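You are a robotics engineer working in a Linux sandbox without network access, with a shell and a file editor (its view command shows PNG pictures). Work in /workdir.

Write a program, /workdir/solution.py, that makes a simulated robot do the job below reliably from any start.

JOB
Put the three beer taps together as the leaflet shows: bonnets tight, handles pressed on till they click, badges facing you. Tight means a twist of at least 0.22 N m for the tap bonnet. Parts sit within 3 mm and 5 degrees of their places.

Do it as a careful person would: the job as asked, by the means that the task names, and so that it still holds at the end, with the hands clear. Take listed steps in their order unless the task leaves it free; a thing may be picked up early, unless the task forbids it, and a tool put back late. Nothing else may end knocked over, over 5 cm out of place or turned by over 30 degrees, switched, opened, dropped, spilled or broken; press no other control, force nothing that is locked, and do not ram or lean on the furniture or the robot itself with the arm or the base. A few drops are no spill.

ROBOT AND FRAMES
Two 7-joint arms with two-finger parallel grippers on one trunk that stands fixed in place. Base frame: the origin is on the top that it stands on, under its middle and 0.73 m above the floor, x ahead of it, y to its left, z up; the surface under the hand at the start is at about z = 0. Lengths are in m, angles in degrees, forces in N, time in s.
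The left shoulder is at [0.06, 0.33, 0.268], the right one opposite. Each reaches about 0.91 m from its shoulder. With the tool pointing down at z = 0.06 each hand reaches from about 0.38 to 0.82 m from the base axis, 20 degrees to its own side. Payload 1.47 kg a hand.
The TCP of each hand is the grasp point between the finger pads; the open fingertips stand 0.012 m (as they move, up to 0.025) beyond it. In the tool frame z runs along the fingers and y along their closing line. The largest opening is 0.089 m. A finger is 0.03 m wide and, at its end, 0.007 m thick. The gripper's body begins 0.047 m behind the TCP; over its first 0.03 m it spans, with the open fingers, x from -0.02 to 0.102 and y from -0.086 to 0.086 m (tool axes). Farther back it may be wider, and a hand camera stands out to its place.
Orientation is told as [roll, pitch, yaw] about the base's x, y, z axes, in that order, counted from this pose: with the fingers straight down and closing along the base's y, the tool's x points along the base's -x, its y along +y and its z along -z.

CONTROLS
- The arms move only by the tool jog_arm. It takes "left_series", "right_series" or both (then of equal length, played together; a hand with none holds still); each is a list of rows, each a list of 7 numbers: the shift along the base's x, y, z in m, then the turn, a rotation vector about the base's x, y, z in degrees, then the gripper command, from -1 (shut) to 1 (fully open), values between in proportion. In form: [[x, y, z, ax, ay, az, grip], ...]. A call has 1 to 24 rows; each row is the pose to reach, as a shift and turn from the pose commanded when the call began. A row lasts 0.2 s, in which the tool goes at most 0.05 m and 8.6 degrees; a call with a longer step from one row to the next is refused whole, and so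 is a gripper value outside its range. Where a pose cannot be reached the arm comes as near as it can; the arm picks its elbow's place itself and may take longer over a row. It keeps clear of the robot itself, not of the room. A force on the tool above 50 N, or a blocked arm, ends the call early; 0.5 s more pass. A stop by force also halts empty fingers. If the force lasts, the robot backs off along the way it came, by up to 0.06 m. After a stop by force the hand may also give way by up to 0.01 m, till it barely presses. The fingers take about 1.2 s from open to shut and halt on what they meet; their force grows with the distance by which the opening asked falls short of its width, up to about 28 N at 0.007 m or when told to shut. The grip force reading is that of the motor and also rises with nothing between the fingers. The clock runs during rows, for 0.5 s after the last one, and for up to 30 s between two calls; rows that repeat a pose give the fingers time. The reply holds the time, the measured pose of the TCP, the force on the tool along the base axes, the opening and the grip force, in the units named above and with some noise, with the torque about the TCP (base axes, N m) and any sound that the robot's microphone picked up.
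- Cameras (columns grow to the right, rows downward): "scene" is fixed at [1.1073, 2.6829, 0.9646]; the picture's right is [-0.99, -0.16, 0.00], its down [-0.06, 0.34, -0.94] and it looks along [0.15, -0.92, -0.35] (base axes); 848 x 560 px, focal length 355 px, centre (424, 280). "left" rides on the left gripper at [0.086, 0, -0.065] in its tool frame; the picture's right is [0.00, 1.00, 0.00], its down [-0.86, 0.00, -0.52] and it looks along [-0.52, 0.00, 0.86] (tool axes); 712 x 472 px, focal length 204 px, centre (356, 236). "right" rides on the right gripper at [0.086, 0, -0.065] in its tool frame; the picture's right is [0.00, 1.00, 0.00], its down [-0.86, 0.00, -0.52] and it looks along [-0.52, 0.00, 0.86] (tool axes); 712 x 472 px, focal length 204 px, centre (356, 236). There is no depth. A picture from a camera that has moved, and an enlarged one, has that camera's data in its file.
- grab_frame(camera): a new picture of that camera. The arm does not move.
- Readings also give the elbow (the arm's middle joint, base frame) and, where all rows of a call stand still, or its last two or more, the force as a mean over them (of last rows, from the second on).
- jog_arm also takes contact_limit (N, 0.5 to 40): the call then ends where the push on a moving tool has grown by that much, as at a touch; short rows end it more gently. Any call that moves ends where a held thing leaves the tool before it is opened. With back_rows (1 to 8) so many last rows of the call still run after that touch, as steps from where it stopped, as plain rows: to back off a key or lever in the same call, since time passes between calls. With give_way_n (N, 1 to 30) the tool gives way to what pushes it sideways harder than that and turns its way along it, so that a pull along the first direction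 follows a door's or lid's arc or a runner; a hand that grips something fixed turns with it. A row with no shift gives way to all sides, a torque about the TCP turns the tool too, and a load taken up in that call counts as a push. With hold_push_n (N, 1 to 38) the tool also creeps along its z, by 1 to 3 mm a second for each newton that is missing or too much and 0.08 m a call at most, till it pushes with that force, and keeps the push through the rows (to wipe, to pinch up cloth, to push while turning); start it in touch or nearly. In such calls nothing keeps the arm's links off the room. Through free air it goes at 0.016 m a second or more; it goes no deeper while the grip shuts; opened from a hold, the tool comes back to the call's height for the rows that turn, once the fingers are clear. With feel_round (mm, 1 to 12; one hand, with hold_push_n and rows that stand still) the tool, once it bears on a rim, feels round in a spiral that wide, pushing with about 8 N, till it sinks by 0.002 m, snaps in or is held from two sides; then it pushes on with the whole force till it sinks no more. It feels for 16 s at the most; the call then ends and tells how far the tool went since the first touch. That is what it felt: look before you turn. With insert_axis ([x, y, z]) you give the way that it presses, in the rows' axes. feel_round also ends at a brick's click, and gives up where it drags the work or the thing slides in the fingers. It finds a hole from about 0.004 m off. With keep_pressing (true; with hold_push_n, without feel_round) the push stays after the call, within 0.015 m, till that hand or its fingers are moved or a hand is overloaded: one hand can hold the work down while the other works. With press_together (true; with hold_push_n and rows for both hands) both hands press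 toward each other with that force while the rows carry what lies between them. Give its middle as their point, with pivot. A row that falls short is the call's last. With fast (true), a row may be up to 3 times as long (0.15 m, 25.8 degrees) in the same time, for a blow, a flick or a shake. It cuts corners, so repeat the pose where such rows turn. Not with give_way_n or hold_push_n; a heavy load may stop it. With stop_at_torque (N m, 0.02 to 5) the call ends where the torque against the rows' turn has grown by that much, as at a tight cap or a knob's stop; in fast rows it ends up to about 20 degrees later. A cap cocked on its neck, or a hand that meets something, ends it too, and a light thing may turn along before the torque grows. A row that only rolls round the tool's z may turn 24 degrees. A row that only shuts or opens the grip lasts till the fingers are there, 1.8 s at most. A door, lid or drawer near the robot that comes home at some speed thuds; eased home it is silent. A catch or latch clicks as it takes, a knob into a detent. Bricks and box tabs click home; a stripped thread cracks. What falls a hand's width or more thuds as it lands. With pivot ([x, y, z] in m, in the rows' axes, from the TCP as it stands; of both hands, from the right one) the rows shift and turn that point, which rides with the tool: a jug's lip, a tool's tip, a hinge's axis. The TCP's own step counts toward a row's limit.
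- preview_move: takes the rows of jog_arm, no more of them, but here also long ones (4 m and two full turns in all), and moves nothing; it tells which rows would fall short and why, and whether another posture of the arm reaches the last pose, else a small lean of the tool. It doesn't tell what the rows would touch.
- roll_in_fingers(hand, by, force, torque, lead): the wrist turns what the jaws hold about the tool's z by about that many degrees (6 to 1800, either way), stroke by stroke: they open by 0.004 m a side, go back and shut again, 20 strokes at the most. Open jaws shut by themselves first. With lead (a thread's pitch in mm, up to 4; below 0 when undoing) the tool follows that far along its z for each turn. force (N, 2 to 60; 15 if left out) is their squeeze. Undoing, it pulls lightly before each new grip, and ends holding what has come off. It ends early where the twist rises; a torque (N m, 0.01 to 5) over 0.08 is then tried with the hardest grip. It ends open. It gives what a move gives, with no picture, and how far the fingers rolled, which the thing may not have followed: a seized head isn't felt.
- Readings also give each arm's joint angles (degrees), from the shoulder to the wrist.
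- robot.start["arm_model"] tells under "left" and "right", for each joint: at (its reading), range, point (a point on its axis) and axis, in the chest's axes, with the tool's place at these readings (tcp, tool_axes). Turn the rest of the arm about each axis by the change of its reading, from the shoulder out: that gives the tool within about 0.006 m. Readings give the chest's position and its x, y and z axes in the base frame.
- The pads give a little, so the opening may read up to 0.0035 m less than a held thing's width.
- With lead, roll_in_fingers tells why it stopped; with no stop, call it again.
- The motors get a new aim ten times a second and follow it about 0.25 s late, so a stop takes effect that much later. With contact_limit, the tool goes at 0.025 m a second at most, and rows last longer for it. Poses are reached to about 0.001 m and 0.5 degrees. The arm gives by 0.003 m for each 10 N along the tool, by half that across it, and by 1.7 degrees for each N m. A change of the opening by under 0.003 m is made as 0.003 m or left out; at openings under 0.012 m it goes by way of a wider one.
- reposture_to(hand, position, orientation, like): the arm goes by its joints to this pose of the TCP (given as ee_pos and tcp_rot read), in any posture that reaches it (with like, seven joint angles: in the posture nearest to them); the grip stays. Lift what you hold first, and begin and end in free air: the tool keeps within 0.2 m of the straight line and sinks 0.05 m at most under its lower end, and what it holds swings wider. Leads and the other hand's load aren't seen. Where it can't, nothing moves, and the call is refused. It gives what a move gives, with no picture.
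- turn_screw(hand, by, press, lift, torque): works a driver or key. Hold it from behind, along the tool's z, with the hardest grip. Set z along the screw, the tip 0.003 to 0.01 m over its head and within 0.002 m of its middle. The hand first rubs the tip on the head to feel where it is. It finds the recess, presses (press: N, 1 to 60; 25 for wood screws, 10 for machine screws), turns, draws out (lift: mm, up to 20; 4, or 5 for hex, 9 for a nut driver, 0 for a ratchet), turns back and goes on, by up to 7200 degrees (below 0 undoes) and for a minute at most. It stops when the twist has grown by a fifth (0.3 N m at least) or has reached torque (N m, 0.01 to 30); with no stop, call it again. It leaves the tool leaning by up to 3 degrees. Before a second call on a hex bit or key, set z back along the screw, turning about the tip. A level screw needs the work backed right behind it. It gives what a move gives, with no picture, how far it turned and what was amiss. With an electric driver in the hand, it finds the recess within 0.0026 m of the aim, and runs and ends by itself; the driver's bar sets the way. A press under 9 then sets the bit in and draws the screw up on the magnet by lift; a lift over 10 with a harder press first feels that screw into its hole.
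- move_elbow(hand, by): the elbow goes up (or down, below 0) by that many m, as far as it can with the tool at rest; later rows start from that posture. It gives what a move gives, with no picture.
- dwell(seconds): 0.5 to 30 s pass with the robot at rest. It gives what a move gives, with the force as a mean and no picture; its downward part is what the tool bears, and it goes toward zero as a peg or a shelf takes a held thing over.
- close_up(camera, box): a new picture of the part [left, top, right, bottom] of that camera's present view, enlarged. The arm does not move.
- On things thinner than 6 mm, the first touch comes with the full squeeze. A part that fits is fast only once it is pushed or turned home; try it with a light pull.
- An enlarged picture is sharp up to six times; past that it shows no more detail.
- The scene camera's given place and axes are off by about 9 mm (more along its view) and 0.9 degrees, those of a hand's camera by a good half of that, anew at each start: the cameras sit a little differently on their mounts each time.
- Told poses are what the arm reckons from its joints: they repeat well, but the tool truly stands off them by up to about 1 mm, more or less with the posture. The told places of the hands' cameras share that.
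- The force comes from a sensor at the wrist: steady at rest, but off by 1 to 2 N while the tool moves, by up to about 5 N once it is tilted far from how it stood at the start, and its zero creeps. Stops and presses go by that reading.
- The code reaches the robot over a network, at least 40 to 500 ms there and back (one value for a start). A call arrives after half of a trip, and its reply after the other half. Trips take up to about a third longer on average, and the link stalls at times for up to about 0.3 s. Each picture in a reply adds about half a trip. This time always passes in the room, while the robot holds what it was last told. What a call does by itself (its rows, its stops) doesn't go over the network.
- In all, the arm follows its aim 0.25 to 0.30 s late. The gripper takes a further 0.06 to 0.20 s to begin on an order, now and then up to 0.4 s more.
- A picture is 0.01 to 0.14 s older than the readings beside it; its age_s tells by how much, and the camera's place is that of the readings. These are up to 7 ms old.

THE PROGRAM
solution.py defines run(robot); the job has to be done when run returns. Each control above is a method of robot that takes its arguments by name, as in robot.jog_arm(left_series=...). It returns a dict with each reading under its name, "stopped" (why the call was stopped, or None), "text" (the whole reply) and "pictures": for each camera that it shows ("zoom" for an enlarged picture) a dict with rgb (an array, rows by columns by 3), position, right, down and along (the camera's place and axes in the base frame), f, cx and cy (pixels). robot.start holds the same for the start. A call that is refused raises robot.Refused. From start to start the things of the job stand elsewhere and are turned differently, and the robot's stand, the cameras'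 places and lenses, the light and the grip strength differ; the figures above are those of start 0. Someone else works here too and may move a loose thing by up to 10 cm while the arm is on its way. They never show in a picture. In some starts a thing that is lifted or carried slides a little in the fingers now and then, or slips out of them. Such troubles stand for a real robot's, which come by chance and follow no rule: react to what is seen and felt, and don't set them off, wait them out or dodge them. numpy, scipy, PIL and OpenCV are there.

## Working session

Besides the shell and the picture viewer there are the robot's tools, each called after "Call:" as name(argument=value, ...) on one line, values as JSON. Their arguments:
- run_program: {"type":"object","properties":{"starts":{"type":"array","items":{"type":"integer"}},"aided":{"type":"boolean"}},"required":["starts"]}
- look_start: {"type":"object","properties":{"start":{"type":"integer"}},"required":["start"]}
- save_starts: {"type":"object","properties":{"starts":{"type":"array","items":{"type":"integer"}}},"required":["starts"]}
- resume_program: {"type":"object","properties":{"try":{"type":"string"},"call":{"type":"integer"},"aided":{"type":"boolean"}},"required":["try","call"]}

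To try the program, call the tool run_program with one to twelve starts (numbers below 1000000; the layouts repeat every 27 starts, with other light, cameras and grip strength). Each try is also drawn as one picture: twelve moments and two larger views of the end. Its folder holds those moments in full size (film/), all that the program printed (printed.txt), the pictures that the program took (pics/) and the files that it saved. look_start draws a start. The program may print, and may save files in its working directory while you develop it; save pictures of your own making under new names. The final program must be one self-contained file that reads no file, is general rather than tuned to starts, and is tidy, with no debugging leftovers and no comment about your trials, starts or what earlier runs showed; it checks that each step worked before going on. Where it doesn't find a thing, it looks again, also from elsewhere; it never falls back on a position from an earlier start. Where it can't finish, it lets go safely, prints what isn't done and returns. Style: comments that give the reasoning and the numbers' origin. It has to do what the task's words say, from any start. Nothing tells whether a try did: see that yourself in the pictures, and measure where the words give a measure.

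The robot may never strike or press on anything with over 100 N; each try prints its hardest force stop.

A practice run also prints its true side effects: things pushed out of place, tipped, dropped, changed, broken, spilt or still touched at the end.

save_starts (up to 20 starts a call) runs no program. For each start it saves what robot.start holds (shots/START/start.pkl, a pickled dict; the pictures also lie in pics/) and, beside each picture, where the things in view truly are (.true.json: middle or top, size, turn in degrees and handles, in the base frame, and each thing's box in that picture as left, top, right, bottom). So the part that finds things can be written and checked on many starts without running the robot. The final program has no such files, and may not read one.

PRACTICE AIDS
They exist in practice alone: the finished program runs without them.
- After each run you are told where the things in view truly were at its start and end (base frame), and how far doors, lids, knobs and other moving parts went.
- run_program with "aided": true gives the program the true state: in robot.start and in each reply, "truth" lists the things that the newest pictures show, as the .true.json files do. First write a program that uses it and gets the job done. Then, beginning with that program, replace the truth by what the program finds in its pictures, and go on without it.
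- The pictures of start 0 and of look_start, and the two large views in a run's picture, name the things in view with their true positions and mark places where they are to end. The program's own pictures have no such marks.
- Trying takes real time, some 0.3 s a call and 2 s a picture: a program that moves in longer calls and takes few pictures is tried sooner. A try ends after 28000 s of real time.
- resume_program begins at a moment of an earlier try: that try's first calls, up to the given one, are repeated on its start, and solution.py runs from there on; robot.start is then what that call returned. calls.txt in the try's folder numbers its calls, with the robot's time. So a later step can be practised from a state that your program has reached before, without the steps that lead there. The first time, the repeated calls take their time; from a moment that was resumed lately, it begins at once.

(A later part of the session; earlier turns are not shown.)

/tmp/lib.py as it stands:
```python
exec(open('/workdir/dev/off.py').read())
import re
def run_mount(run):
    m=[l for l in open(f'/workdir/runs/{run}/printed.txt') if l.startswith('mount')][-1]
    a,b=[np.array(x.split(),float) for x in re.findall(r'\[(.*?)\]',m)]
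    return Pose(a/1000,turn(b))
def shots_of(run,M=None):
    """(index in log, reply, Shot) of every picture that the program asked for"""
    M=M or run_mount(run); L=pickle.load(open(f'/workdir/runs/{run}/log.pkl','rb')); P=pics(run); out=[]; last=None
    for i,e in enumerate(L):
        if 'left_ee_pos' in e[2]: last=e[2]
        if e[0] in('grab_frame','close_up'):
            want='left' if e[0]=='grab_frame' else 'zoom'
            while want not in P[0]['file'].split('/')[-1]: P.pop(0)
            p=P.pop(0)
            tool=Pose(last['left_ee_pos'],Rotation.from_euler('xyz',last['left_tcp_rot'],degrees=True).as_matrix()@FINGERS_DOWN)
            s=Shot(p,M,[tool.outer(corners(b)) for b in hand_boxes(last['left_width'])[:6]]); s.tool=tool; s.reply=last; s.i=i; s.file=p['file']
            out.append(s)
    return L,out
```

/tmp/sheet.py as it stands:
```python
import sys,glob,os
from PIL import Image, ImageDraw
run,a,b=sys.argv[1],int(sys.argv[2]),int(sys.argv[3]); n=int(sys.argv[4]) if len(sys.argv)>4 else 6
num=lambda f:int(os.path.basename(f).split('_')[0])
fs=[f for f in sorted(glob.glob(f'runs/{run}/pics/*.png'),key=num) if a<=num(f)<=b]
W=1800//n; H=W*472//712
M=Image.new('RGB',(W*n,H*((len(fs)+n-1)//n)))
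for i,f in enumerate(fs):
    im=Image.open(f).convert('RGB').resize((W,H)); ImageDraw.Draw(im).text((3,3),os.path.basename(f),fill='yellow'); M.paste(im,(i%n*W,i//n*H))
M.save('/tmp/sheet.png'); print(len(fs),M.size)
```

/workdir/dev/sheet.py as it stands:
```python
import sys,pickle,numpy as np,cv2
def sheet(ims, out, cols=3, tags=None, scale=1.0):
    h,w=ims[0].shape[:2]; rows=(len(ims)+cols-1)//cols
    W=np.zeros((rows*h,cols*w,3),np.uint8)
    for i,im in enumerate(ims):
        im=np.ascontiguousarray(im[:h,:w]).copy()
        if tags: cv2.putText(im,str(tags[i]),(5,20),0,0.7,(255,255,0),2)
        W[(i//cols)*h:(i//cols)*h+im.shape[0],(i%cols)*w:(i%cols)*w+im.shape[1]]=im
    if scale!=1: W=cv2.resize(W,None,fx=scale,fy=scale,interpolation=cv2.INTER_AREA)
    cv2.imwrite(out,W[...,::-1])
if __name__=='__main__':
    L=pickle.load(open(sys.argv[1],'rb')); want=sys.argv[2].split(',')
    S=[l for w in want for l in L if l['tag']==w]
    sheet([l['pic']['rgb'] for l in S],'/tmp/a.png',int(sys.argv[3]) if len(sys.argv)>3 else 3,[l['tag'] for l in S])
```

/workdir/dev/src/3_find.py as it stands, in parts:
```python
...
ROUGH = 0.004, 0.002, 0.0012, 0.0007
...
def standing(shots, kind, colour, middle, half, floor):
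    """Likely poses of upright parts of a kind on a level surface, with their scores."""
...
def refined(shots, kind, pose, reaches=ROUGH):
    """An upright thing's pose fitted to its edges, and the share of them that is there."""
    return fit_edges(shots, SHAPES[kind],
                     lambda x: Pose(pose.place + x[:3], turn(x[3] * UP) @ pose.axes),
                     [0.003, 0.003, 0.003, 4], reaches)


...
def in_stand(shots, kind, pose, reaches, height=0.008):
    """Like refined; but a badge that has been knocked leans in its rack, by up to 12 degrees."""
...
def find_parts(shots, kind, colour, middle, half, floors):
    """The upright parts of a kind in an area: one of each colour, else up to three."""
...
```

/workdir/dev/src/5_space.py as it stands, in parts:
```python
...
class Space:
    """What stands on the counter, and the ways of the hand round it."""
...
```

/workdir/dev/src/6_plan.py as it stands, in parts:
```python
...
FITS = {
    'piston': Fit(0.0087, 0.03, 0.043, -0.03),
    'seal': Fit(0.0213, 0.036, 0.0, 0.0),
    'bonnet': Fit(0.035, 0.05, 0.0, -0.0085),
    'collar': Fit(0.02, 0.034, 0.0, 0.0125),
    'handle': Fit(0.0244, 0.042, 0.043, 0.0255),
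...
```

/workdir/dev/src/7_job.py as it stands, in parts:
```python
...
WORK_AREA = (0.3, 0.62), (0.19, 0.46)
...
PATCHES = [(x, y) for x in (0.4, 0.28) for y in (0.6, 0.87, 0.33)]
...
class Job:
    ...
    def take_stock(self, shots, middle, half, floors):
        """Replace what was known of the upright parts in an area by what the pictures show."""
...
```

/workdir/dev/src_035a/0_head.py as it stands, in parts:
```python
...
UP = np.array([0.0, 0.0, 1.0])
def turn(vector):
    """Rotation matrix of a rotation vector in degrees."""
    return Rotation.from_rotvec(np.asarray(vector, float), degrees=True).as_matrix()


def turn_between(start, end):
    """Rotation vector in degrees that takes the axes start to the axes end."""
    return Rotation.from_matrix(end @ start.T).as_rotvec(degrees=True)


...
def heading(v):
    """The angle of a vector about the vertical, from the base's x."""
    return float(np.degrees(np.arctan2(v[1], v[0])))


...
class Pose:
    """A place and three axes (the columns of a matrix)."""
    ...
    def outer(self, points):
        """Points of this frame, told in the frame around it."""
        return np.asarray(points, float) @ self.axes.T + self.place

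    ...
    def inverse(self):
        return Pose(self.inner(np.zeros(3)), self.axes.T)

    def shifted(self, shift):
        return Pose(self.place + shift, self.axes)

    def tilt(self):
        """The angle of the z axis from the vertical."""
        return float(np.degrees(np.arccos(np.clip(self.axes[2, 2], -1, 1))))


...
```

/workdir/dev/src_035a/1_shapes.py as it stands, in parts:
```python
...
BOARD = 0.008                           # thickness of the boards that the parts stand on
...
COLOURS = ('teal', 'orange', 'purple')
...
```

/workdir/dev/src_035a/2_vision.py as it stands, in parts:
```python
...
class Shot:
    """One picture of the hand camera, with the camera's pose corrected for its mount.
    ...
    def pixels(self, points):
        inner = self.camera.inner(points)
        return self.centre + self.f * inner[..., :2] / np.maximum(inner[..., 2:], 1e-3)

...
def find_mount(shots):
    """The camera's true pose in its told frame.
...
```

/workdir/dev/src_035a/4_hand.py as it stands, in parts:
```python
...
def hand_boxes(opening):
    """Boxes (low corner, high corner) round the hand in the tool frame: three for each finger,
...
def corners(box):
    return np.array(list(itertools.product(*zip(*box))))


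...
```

View /tmp/s138.png

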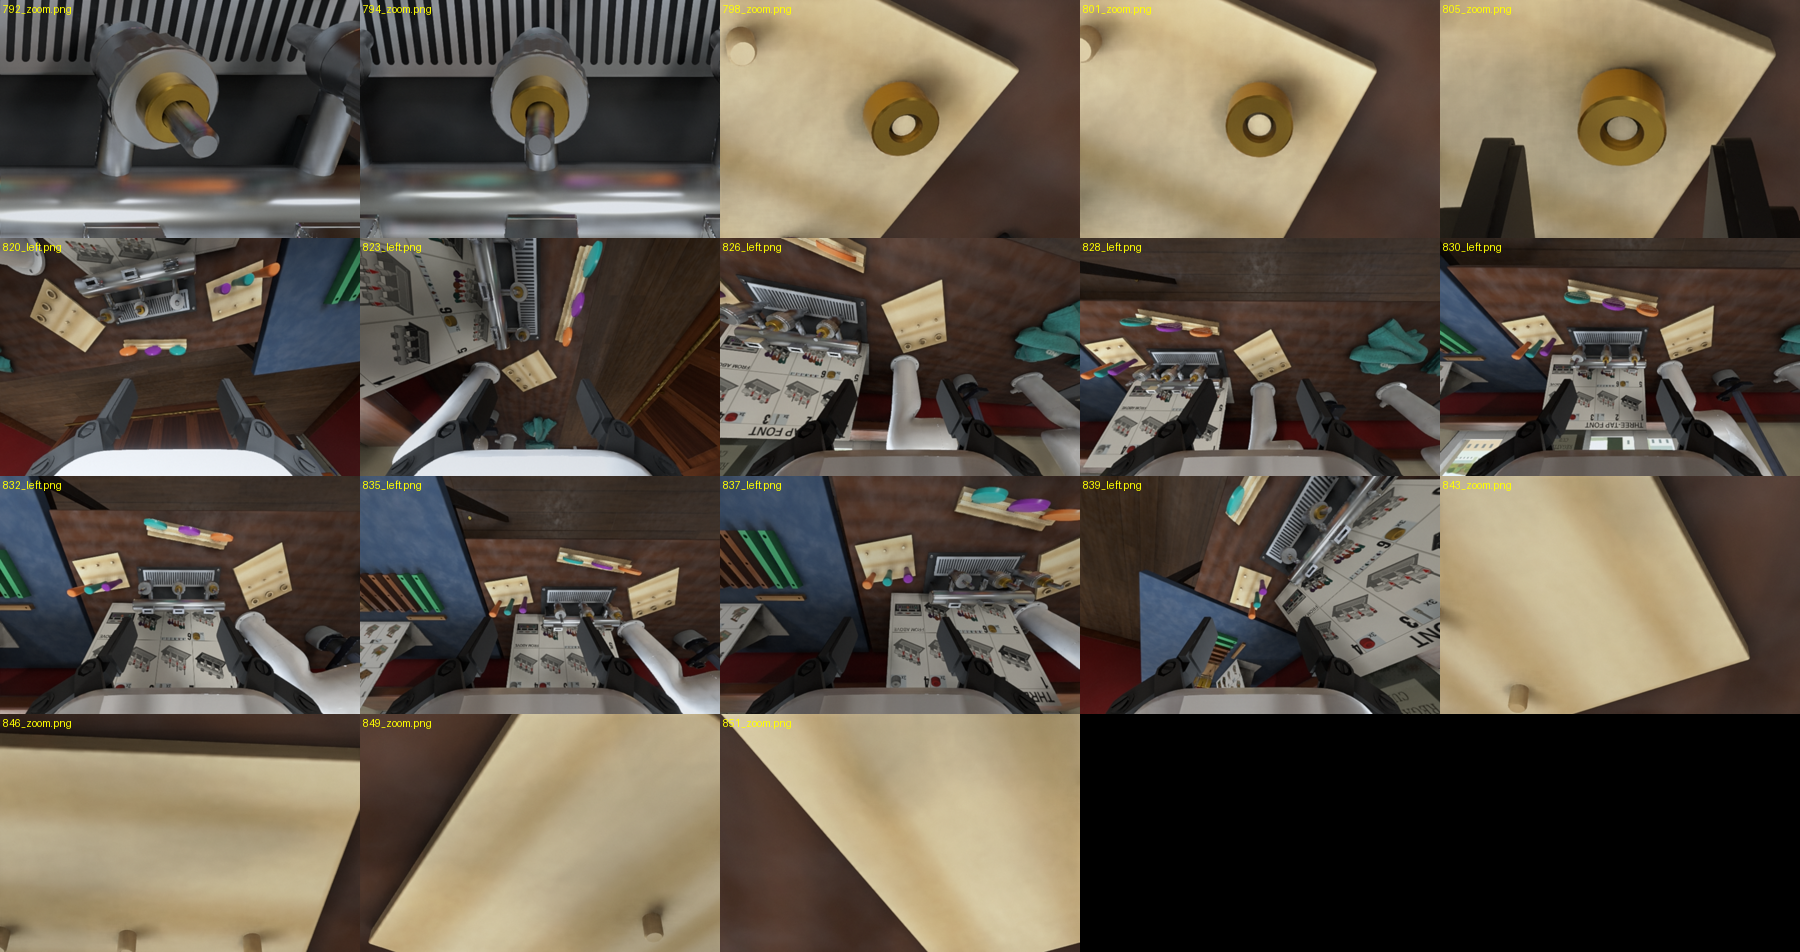

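View /tmp/s131.png

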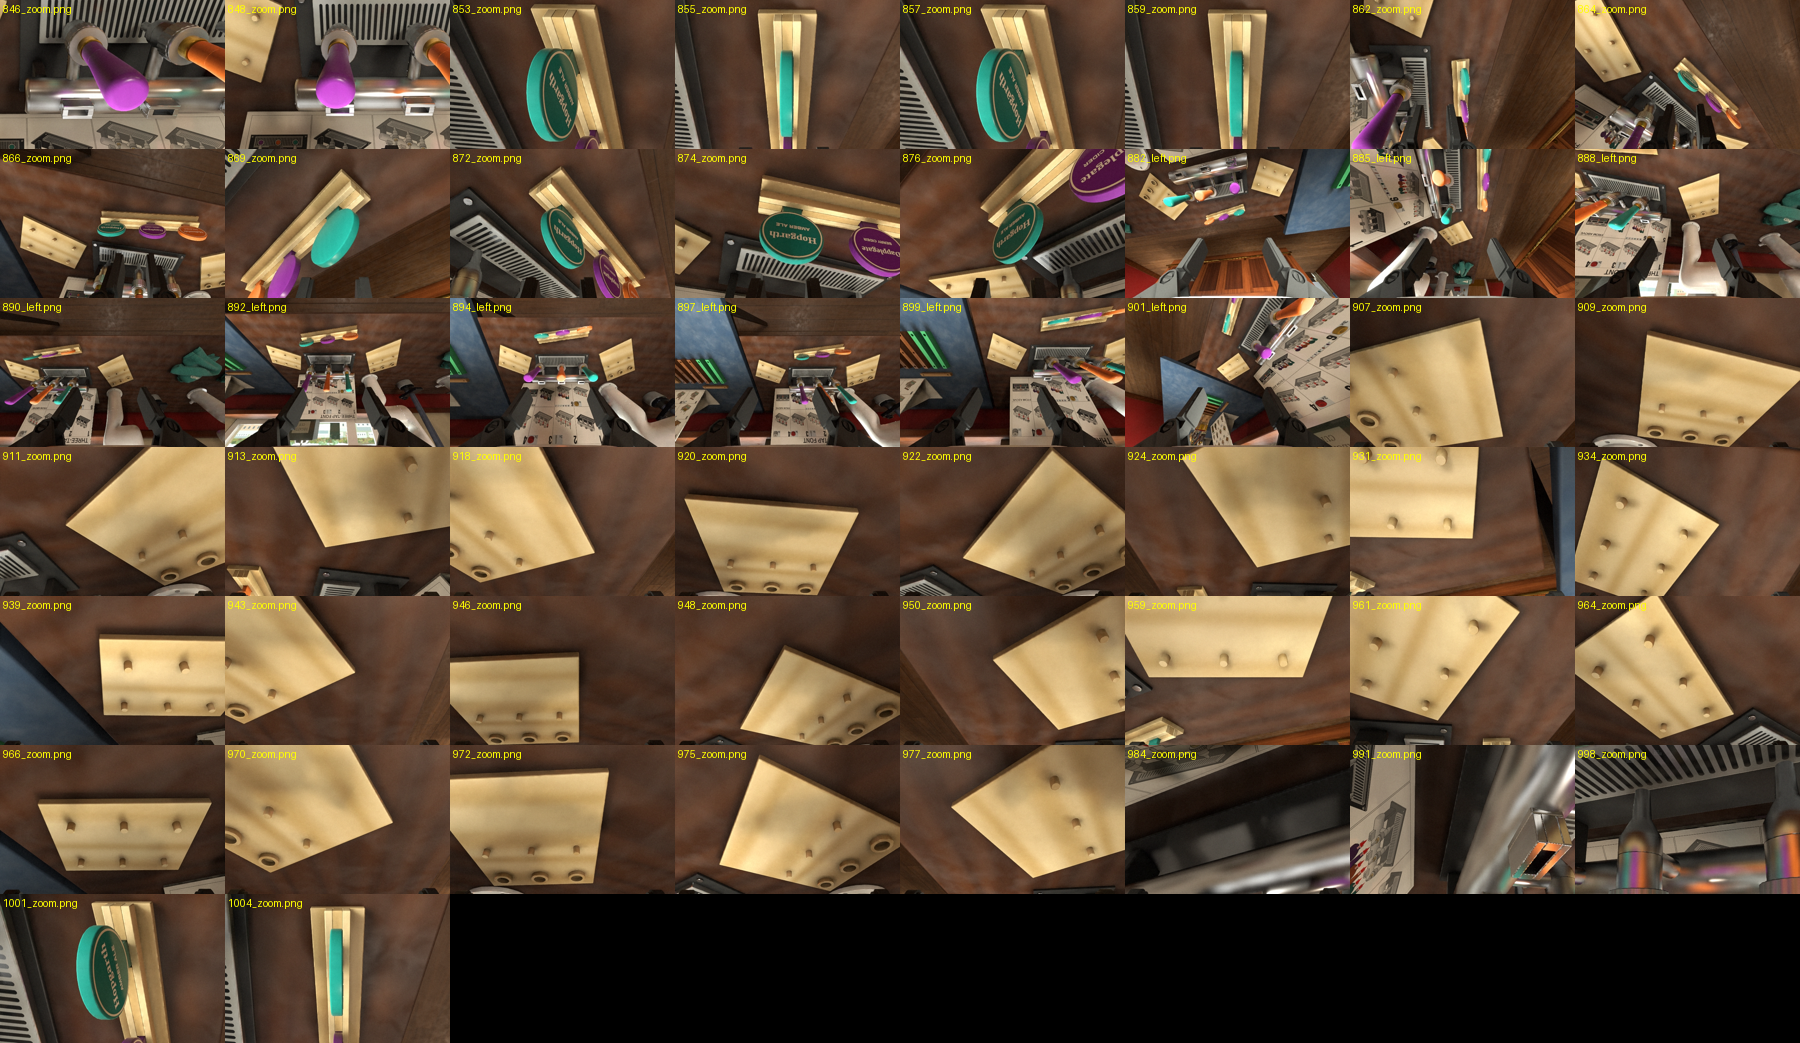

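```bash
cd /workdir && cat > /tmp/off2.py <<'EOF'
import sys,glob,os,json,time
import numpy as np
from PIL import Image, ImageDraw
sys.dont_write_bytecode=True
exec(''.join(l for f in sorted(glob.glob('/workdir/dev/src/*.py')) for l in open(f) if not l.rstrip().endswith('#dbg')))
np.set_printoptions(precision=1,suppress=True,linewidth=200)
num=lambda f:int(os.path.basename(f).split('_')[0])
CAM=Pose([.086,0,-.065],np.array([[0,1,0],[-.857,0,-.515],[-.515,0,.857]]).T)
def pics(run): return {num(f):f for f in sorted(glob.glob(f'/workdir/runs/{run}/pics/*.png'),key=num) if num(f)>0}
def load(f,mount=Pose(np.zeros(3)),width=None):
    d=json.load(open(f[:-4]+'.json')); d['rgb']=np.array(Image.open(f).convert('RGB')); s=Shot(d,mount)
    if width is not None:
        tool=s.told@CAM.inverse(); s=Shot(d,mount,[tool.outer(corners(b)) for b in hand_boxes(width)[:6]])
    return s
def survey(run):
    P=pics(run); ns=sorted(P); wide=[n for n in ns if P[n].endswith('left.png')][:12]; near=[n for n in ns if P[n].endswith('zoom.png')][:6]
    mount=find_mount([load(P[n]) for n in wide+near])
    return P,mount,[load(P[n],mount,.0889) for n in wide]
def say(p): return '%s tilt %.1f head %.0f'%(p.outer(.049*UP)*1000,p.tilt(),heading(p.axes[:,0]))
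EOF
cat > /tmp/t131.py <<'EOF'
exec(open('/tmp/off2.py').read())
P,mount,wide=survey('037_start131'); print(mount.place*1000,turn_between(np.eye(3),mount.axes))
for kind in FITS:
    for col in COLOURS if kind in('handle','badge') else [None]:
        ps=find_parts(wide,kind,col,*WORK_AREA,[BOARD]); print(kind,col,len(ps),[say(p.pose) for p in ps] if kind=='badge' else '')
for ns in ((853,855),(857,859),(1001,1004)):
    sh=[load(P[n],mount,.024) for n in ns]
    print(ns,'aimed at',sh[0].size, [ (s.camera.place*1000) for s in sh])
    true=Pose([.384,.724,.008],turn(7*UP))
    for d in (0,.002,-.002,.004,-.004):
        p,s=in_stand(sh,'badge',true.shifted([d,0,0]),ROUGH); print('  ',d,say(p),'%.2f'%s)
EOF
timeout 500 python3 /tmp/t131.py
```

```text
[3.8 0.4 9.8] [-0.6  0.2  0.1]
piston None 3 
seal None 3 
bonnet None 3 
collar None 3 
handle teal 1 
handle orange 1 
handle purple 1 
badge teal 1 ['[383.2 724.   58.8] tilt 0.0 head 7']
badge orange 0 []
badge purple 1 ['[394.9 634.7  58.7] tilt 0.0 head 8']
(853, 855) aimed at [712 472] [array([440.2, 847.8, 184.3]), array([371. , 836.6, 184.4])]
   0 [382.9 723.4  57.7] tilt 0.0 head 7 0.64
   0.002 [383.1 723.3  57.7] tilt 0.0 head 8 0.74
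   -0.002 [382.9 723.4  57.7] tilt 0.0 head 7 0.66
   0.004 [383.2 723.5  57.8] tilt 0.0 head 8 0.67
   -0.004 [383.1 723.3  57.7] tilt 0.0 head 7 0.64
(857, 859) aimed at [712 472] [array([440.9, 846.8, 184.6]), array([371.7, 836.9, 185. ])]
   0 [383.1 723.5  57.7] tilt 0.0 head 7 0.60
   0.002 [383.2 723.3  57.7] tilt 0.0 head 7 0.58
   -0.002 [383.2 723.5  57.7] tilt 0.0 head 7 0.60
   0.004 [383.1 723.4  57.7] tilt 0.0 head 7 0.59
   -0.004 [383.3 723.5  57.8] tilt 0.0 head 7 0.60
(1001, 1004) aimed at [712 472] [array([447.7, 801.7, 216.5]), array([377.9, 792.4, 215.7])]
   0 [383.2 723.6  58. ] tilt 0.0 head 8 0.68
   0.002 [383.3 723.6  58. ] tilt 0.0 head 8 0.68
   -0.002 [383.3 723.6  58. ] tilt 0.0 head 8 0.68
   0.004 [383.3 723.6  58. ] tilt 0.0 head 8 0.68
   -0.004 [383.3 723.6  58. ] tilt 0.0 head 8 0.69
```

```bash
cd /workdir && cat > /tmp/t131b.py <<'EOF'
exec(open('/tmp/off2.py').read())
P,mount,wide=survey('037_start131')
job=Job.__new__(Job); job.space=Space(None)
def show(): print('  ',len(job.space.loose),[(p.colour,say(p.pose)) for p in job.space.loose if p.kind=='badge'],flush=True)
job.take_stock(wide,*WORK_AREA,[BOARD]); show()
for ns,patch in zip(((46,48,52),(56,58,61),(64,67,70),(74,76,78)),PATCHES):
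    sh=[load(P[n],mount,.0889) for n in ns]
    print(patch,[s.pixels(np.r_[patch,.03]) for s in sh])
    job.take_stock(sh,np.array(patch),(.13,.13),(0,BOARD)); show()
EOF
timeout 570 python3 /tmp/t131b.py; python3 /tmp/sheet.py 037_start131 44 92 4
```

```text
   17 [('teal', '[383.2 724.   58.8] tilt 0.0 head 7'), ('purple', '[394.9 634.7  58.7] tilt 0.0 head 8')]
(0.4, 0.6) [array([355.4, 234.9]), array([354.7, 235.3]), array([354.6, 235.1])]
   17 [('teal', '[383.4 721.5  57.3] tilt 0.0 head 8'), ('purple', '[394.1 633.6  56.5] tilt 0.0 head 9')]
(0.4, 0.87) [array([355.1, 235. ]), array([355.7, 235.5]), array([355.2, 236. ])]
   17 [('teal', '[383.4 721.5  57.3] tilt 0.0 head 8'), ('purple', '[394.1 633.6  56.5] tilt 0.0 head 9')]
(0.4, 0.33) [array([355.6, 235.1]), array([355.5, 235. ]), array([355.4, 235.4])]
   17 [('teal', '[383.4 721.5  57.3] tilt 0.0 head 8'), ('purple', '[394.1 633.6  56.5] tilt 0.0 head 9')]
(0.28, 0.6) [array([355.8, 235.2]), array([355.7, 235.5]), array([354.8, 235.1])]
   17 [('teal', '[382.7 728.8  51.1] tilt 0.0 head 8'), ('purple', '[394.6 634.4  58.3] tilt 0.0 head 8')]
16 (1800, 1192)
```

View /tmp/sheet.png

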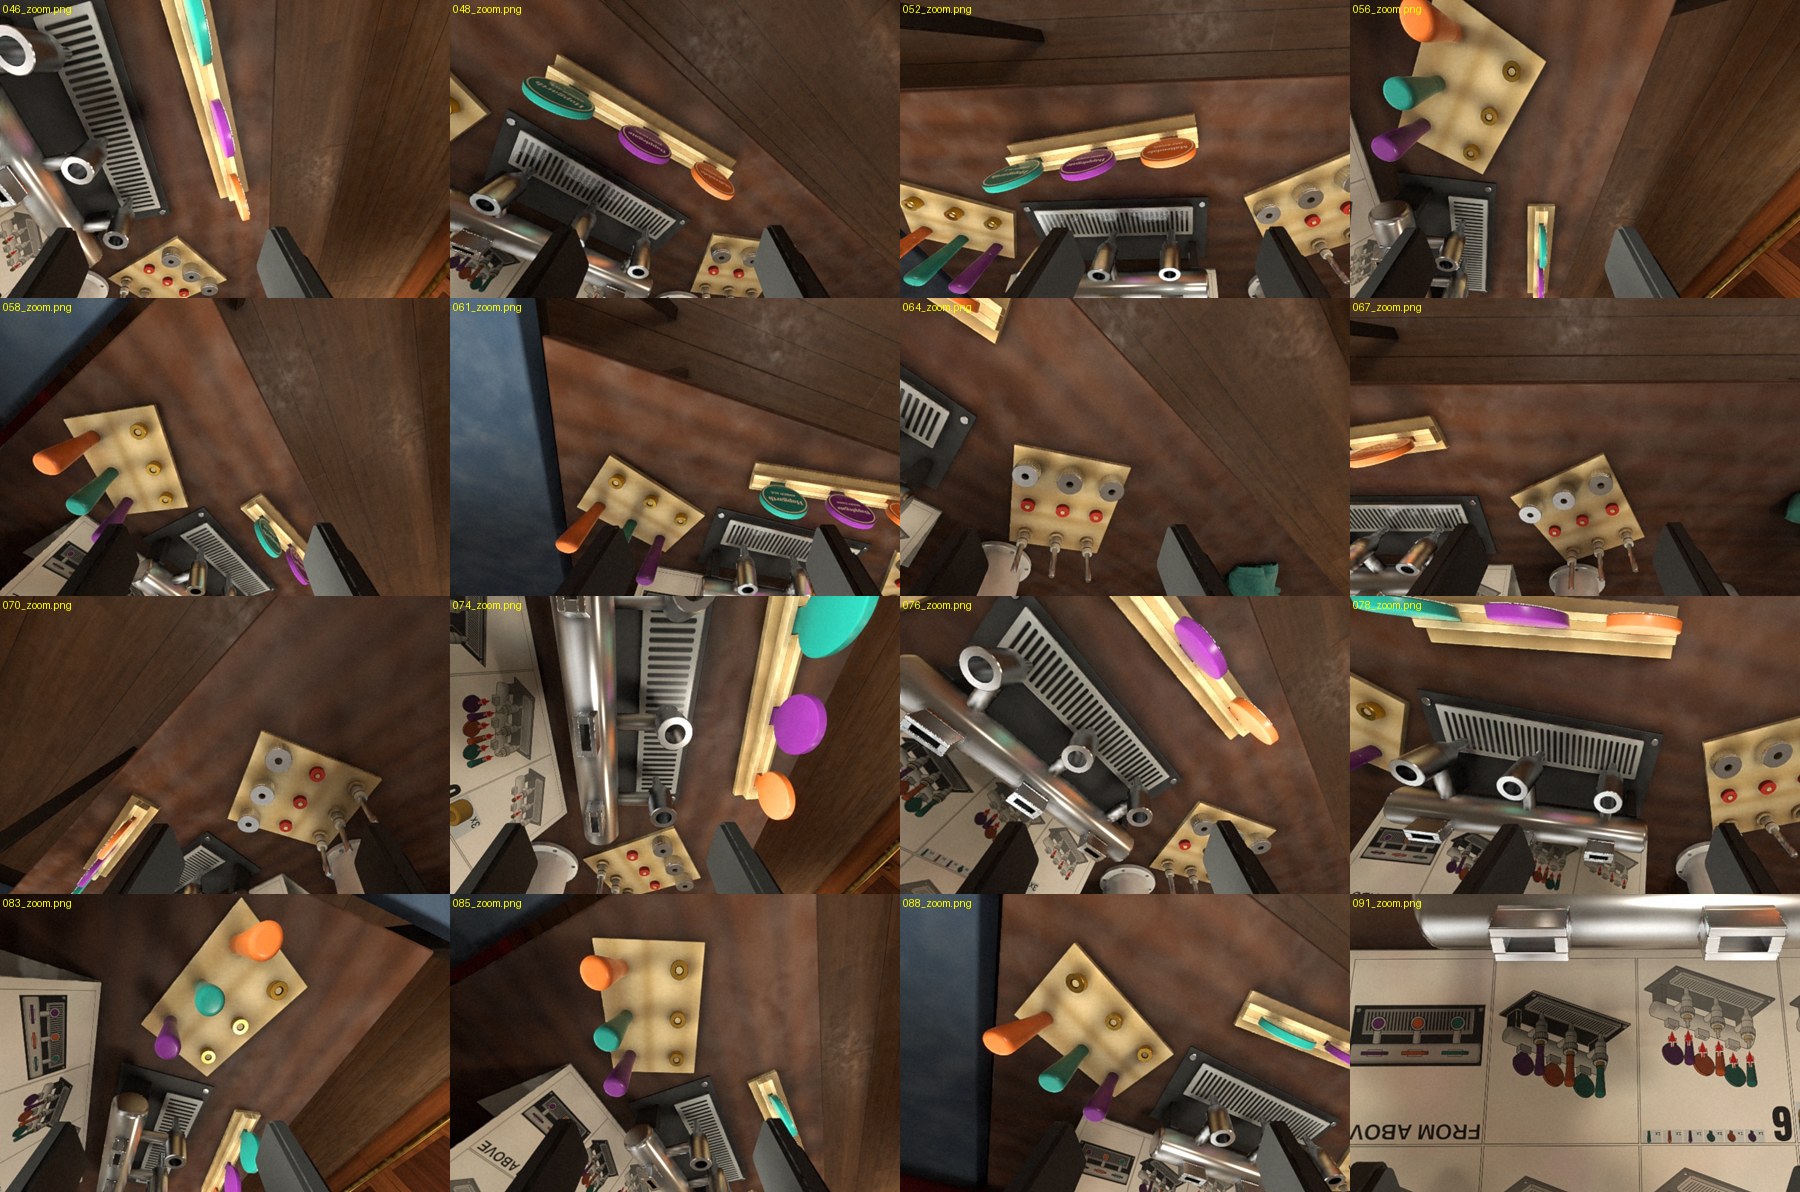

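```bash
cd /workdir && cat > /tmp/t131c.py <<'EOF'
exec(open('/tmp/off2.py').read())
P,mount,wide=survey('037_start131')
def probe(sh,middle,half,floors):
    for col in COLOURS:
        for floor in floors:
            for pose,score in standing(sh,'badge',col,middle,half,floor):
                if score>.08:
                    p,s=in_stand(sh,'badge',pose,ROUGH,.049); print('  ',col,floor,say(pose),'score %.2f'%score,'->',say(p),'%.2f'%s,flush=True)
print('wide'); probe(wide,*WORK_AREA,[BOARD])
for ns,patch in (((46,48,52),PATCHES[0]),((74,76,78),PATCHES[3])):
    print(patch); probe([load(P[n],mount,.0889) for n in ns],np.array(patch),(.13,.13),(0,BOARD))
EOF
timeout 570 python3 /tmp/t131c.py
```

```text
wide
   teal 0.008 [382. 724.  57.] tilt 0.0 head 6 score 0.63 -> [383.2 724.   58.8] tilt 0.0 head 7 0.64
   teal 0.008 [228. 920.  57.] tilt 0.0 head 30 score 0.50 -> [228.2 912.4  62.6] tilt 0.0 head 28 0.29
   orange 0.008 [256. 972.  57.] tilt 0.0 head 30 score 0.49 -> [253.7 964.6  63.3] tilt 0.0 head 24 0.26
   orange 0.008 [406. 564.  57.] tilt 0.0 head 22 score 0.38 -> [403.  563.5  58.1] tilt 0.0 head 19 0.31
   purple 0.008 [394. 634.  57.] tilt 0.0 head 6 score 0.53 -> [394.9 634.7  58.7] tilt 0.0 head 8 0.68
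   purple 0.008 [204. 868.  57.] tilt 0.0 head 30 score 0.46 -> [205.4 865.4  59.4] tilt 0.0 head 36 0.21
(0.4, 0.6)
   teal 0 [382. 710.  49.] tilt 0.0 head 22 score 0.39 -> [385.4 710.8  51.1] tilt 0.0 head 13 0.29
   teal 0.008 [382. 720.  57.] tilt 0.0 head 6 score 0.51 -> [383.4 721.5  57.3] tilt 0.0 head 8 0.46
   orange 0 [408. 558.  49.] tilt 0.0 head 18 score 0.41 -> [406.1 558.8  50.2] tilt 0.0 head 11 0.28
   orange 0 [420. 676.  49.] tilt 0.0 head 6 score 0.17 -> [419.4 675.5  51. ] tilt 12.8 head 6 0.30
   orange 0.008 [408. 556.  57.] tilt 0.0 head 18 score 0.37 -> [406.7 554.   53.8] tilt 0.0 head 10 0.29
   orange 0.008 [422. 676.  57.] tilt 0.0 head 6 score 0.15 -> [421.4 674.8  59. ] tilt 12.8 head 6 0.29
   purple 0 [390. 644.  49.] tilt 0.0 head -6 score 0.28 -> [387.3 643.5  45.3] tilt 0.0 head 5 0.30
   purple 0.008 [394. 630.  57.] tilt 0.0 head 10 score 0.45 -> [394.1 633.6  56.5] tilt 0.0 head 9 0.46
(0.28, 0.6)
   teal 0 [384. 728.  49.] tilt 0.0 head 2 score 0.70 -> [382.7 728.8  51.1] tilt 0.0 head 8 0.45
   teal 0.008 [384. 714.  57.] tilt 0.0 head 2 score 0.67 -> [383.8 715.3  56.3] tilt 0.0 head 8 0.25
   orange 0 [384. 572.  49.] tilt 0.0 head 6 score 0.36 -> [378.8 571.5  51.3] tilt 0.0 head 10 0.26
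   orange 0 [376. 630.  49.] tilt 0.0 head 10 score 0.19 -> [376.5 629.4  47.8] tilt 0.0 head 15 0.23
   orange 0.008 [384. 574.  57.] tilt 0.0 head 14 score 0.28 -> [386.  576.6  61.2] tilt 0.0 head 7 0.27
   orange 0.008 [410. 530.  57.] tilt 0.0 head -2 score 0.14 -> [408.1 533.2  60.3] tilt 0.0 head 4 0.18
   purple 0 [396. 634.  49.] tilt 0.0 head 6 score 0.73 -> [394.6 634.4  58.3] tilt 0.0 head 8 0.57
   purple 0.008 [394. 636.  57.] tilt 0.0 head 6 score 0.78 -> [394.6 634.4  58.3] tilt 0.0 head 8 0.58
```

```bash
cd /workdir && cp solution.py dev/solution_037.py && cp -r dev/src dev/src_037 && cp /tmp/off2.py dev/off2.py && cat > dev/mounts.py <<'EOF'
exec(open('/workdir/dev/off2.py').read())
import pickle
runs=sorted(os.path.basename(d) for d in glob.glob('/workdir/runs/03[2-7]_*'))[int(sys.argv[1])::2]
for r in runs:
    f=f'/workdir/runs/{r}/mount.npy'
    if not os.path.exists(f):
        P,m,w=survey(r); np.save(f,np.c_[m.axes,m.place])
print('done')
EOF
(OMP_NUM_THREADS=1 nohup python3 dev/mounts.py 0 > /tmp/m0.txt 2>&1 &); (OMP_NUM_THREADS=1 nohup python3 dev/mounts.py 1 > /tmp/m1.txt 2>&1 &); grep -n "def truth" -A8 dev/lib.py dev/off.py | head -20; python3 /tmp/sheet.py 037_start143 278 316 6
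```

```text
7 (1800, 396)
```

View /tmp/sheet.png

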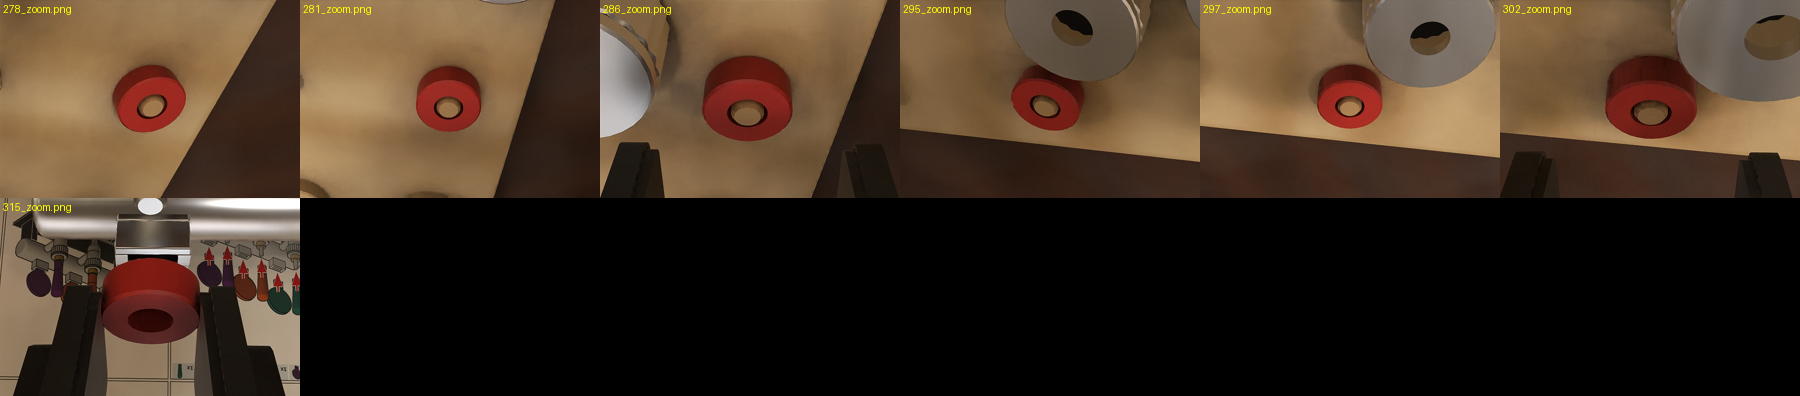

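```bash
cd /workdir; ls; ls dev; cmp solution.py dev/solution_037.py && echo same; wc -l solution.py; ls runs | tail -30; ls /tmp/*.py
```

```text
data
dev
pics
runs
shots
solution.py
start0
ba.py
base.py
build.py
devtail.py
dry.py
exp.py
lib.py
mkdata.py
mounts.py
off.py
off2.py
plan_eval.py
replay.py
sheet.py
solution_037.py
src
src_028
src_031
src_032
src_033
src_035a
src_037
src_old
truth.py
vis.py
x_drops.py
x_gap.py
x_handpic.py
x_recover.py
x_release.py
same
2325 solution.py
035_start90
035_start91
035_start92
035_start94
035_start96
035_start99
036_start109
036_start112
036_start115
036_start120
036_start125
036_start20
036_start21
036_start22
036_start23
036_start24
036_start25
036_start26
037_start128
037_start131
037_start133
037_start134
037_start138
037_start141
037_start143
037_start149
037_start151
037_start4711
037_start700001
037_start999983
/tmp/calls.py
/tmp/dbg1.py
/tmp/dbg2.py
/tmp/dbg3.py
/tmp/e1.py
/tmp/e2.py
/tmp/e33.py
/tmp/e34.py
/tmp/e35.py
/tmp/e36.py
/tmp/e37.py
/tmp/ed.py
/tmp/elb.py
/tmp/elb2.py
/tmp/fk.py
/tmp/h1.py
/tmp/lib.py
/tmp/m.py
/tmp/m7.py
/tmp/off2.py
/tmp/p1.py
/tmp/p2.py
/tmp/p3.py
/tmp/p4.py
/tmp/p5.py
/tmp/p6.py
/tmp/p7.py
/tmp/r1.py
/tmp/rank.py
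/tmp/rank2.py
/tmp/sheet.py
/tmp/stems.py
/tmp/t1.py
/tmp/t10.py
/tmp/t11.py
/tmp/t12.py
/tmp/t13.py
/tmp/t131.py
/tmp/t131b.py
/tmp/t131c.py
/tmp/t14.py
/tmp/t15.py
/tmp/t16.py
/tmp/t17.py
/tmp/t18.py
/tmp/t19.py
/tmp/t2.py
/tmp/t20.py
/tmp/t3.py
/tmp/t4.py
/tmp/t5.py
/tmp/t6.py
/tmp/t7.py
/tmp/t8.py
/tmp/t9.py
/tmp/unused.py
/tmp/v.py
/tmp/v1.py
/tmp/v2.py
/tmp/v3.py
/tmp/verify.py
/tmp/x1.py
```

```bash
cd /workdir; cat /tmp/verify.py; python3 /tmp/verify.py 037 128 131 133 134 138 141 143 149 151 4711 700001 999983; ls runs/037_start131; ls runs/*/mount.npy | wc -l
```

```text
import sys,glob,os,json
import numpy as np
from PIL import Image, ImageDraw
sys.path.insert(0,'/workdir'); sys.dont_write_bytecode=True
from solution import *
np.set_printoptions(precision=1,suppress=True)
def load(f,mount):
    d=json.load(open(f[:-4]+'.json')); d['rgb']=np.array(Image.open(f).convert('RGB')); return Shot(d,mount)
run_=sys.argv[1]; S=list(map(int,sys.argv[2:])); W,H=356,236
M=Image.new('RGB',(W*6,H*((len(S)+1)//2)))
for i,s in enumerate(S):
    num=lambda f:int(os.path.basename(f).split('_')[0])
    wide=sorted(glob.glob(f'runs/{run_}_start{s}/pics/*_left.png'),key=num)[1:13]
    mount=find_mount([load(f,Pose(np.zeros(3))) for f in wide])
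    zs=sorted(glob.glob(f'runs/{run_}_start{s}/pics/*_zoom.png'),key=num)
    cams=[json.load(open(f[:-4]+'.json')) for f in zs]
    out=[]
    for k,(y,col) in enumerate(((.55,'teal'),(.64,'orange'),(.73,'purple'))):
        # the last pair of pictures that is aimed at this handle
        aim=np.array([.26,y,.1825]); idx=[]
        for j,f in enumerate(zs[-60:],len(zs)-60):
            sh=load(f,mount)
            if norm(sh.pixels(aim)-sh.size/2)<25: idx.append(j)
        pair=[load(zs[j],mount) for j in idx[-2:]]
        pose,sup=refined(pair,'handle',Pose([.26,y,.1315]))
        out.append('%s %s %.2f'%(col,pose.outer(.041*UP)*1000,sup))
        im=Image.fromarray(pair[0].rgb).resize((W,H)); ImageDraw.Draw(im).text((3,3),f'{s} {col}',fill='yellow'); M.paste(im,((i%2*3+k)*W,i//2*H))
    print(s,' | '.join(out),flush=True)
M.save('/tmp/handles.png')
128 teal [261.2 549.2 171.6] 0.53 | orange [260.6 639.6 171.7] 0.86 | purple [260.6 729.7 172.1] 0.81
calls.txt
film
film.png
pics
printed.txt
solution.py
9Traceback (most recent call last):
  File "/tmp/verify.py", line 25, in <module>
    pose,sup=refined(pair,'handle',Pose([.26,y,.1315]))
             ~~~~~~~^^^^^^^^^^^^^^^^^^^^^^^^^^^^^^^^^^^
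  File "/workdir/solution.py", line 597, in refined
    return fit_edges(shots, SHAPES[kind],
                     lambda x: Pose(pose.place + x[:3], turn(x[3] * UP) @ pose.axes),
                     [0.003, 0.003, 0.003, 4], reaches)
  File "/workdir/solution.py", line 493, in fit_edges
    x = least_squares(softened, x, max_nfev=12).x
        ~~~~~~~~~~~~~^^^^^^^^^^^^^^^^^^^^^^^^^^
    return func(*args, **kwargs)
    vector_fun = VectorFunction(
        fun_wrapped,
    ...<6 lines>...
        workers=workers
    )
    self._update_fun()
    ~~~~~~~~~~~~~~~~^^
    self.f = self.fun_wrapped(xp_copy(self.x))
             ~~~~~~~~~~~~~~~~^^^^^^^^^^^^^^^^^
    return np.atleast_1d(self.fun(x))
                         ~~~~~~~~^^^
    return self.f(x, *self.args, **self.kwargs)
           ~~~~~~^^^^^^^^^^^^^^^^^^^^^^^^^^^^^^
  File "/workdir/solution.py", line 490, in softened
    miss = misses(x)
  File "/workdir/solution.py", line 485, in misses
    return np.concatenate([((shot.pixels(pose.outer(points)) - edge) * normals).sum(1) / fit
           ~~~~~~~~~~~~~~^^^^^^^^^^^^^^^^^^^^^^^^^^^^^^^^^^^^^^^^^^^^^^^^^^^^^^^^^^^^^^^^^^^
                           for shot, points, edge, normals, fit in found])
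                           ^^^^^^^^^^^^^^^^^^^^^^^^^^^^^^^^^^^^^^^^^^^^^^^
ValueError: need at least one array to concatenate
```

```bash
cd /workdir; sed -e 's/for j,f in enumerate(zs\[-60:\],len(zs)-60):/for j,f in enumerate(zs):/' -e 's/sh=load(f,mount)$/sh=light(f,mount)/' /tmp/verify.py > /tmp/verify2.py
python3 - <<'E'
s=open('/tmp/verify2.py').read()
s=s.replace("run_=sys.argv[1]","""def light(f,mount):
    d=json.load(open(f[:-4]+'.json')); w,h=Image.open(f).size; d['rgb']=np.zeros((h,w,3),np.uint8); return Shot(d,mount)
run_=sys.argv[1]""")
s=s.replace("        pose,sup=refined(","        if len(pair)<2: out.append(col+' no pair'); continue\n        pose,sup=refined(")
s=s.replace("out.append('%s %s %.2f'%(col,pose.outer(.041*UP)*1000,sup))","out.append('%s %s %.2f (pic %d)'%(col,pose.outer(.041*UP)*1000,sup,num(zs[idx[-1]])))")
open('/tmp/verify2.py','w').write(s)
E
time python3 /tmp/verify2.py 037 128 131 133 134 138 141 143 149 151 4711 700001 999983; cat runs/037_start131/printed.txt; cat runs/037_start138/printed.txt
```

```text
128 teal [261.2 549.2 171.6] 0.53 (pic 721) | orange [260.6 639.6 171.7] 0.86 (pic 755) | purple [260.6 729.7 172.1] 0.81 (pic 968)
131 teal [260.4 550.4 172.4] 0.71 (pic 777) | orange [260.3 639.5 173.2] 0.79 (pic 811) | purple [260.  730.4 172.4] 0.69 (pic 848)
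133 teal [261.2 551.  172.6] 0.66 (pic 737) | orange [260.7 640.2 172.6] 0.72 (pic 776) | purple [260.8 730.8 172.2] 0.64 (pic 811)
134 teal [261.9 550.7 173. ] 0.45 (pic 768) | orange [261.6 640.8 174.2] 0.67 (pic 807) | purple [260.2 730.5 173.8] 0.70 (pic 845)
138 teal [261.8 550.6 172.4] 0.57 (pic 1011) | orange [260.  639.9 172.5] 0.66 (pic 1047) | purple [261.7 730.5 175.5] 0.17 (pic 650)
141 teal [261.5 551.2 171.1] 0.61 (pic 723) | orange [260.5 642.1 171.4] 0.57 (pic 754) | purple [261.3 732.4 171.1] 0.65 (pic 786)
143 teal [261.1 550.3 174. ] 0.76 (pic 764) | orange [261.  640.7 173.4] 0.64 (pic 798) | purple [260.7 730.6 172.8] 0.68 (pic 832)
149 teal [260.5 550.1 172. ] 0.71 (pic 723) | orange [261.  640.  171.9] 0.72 (pic 760) | purple [261.2 730.3 171. ] 0.69 (pic 797)
151 teal [260.4 549.4 172.2] 0.69 (pic 775) | orange [260.7 639.9 171.5] 0.73 (pic 803) | purple [260.7 730.2 171.4] 0.68 (pic 837)
4711 teal [260.5 550.3 170.6] 0.72 (pic 752) | orange [260.5 640.1 170.7] 0.77 (pic 787) | purple [260.7 730.6 171.2] 0.70 (pic 818)
700001 teal [260.7 551.4 171.6] 0.67 (pic 726) | orange [259.9 640.6 172.3] 0.82 (pic 759) | purple [260.7 732.  172.3] 0.51 (pic 796)
999983 teal [262.4 550.6 171.1] 0.59 (pic 764) | orange [261.4 640.2 171.3] 0.74 (pic 795) | purple [260.4 730.  171. ] 0.67 (pic 830)
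A badge lies where the fingers cannot get at it.
All three taps are put together.
seal of the left tap: the part left the fingers
collar of the right tap: the part left the fingers
Not done on the right tap: collar, handle, badge.
real	2m30.126s
user	1m38.492s
sys	0m1.937s
```

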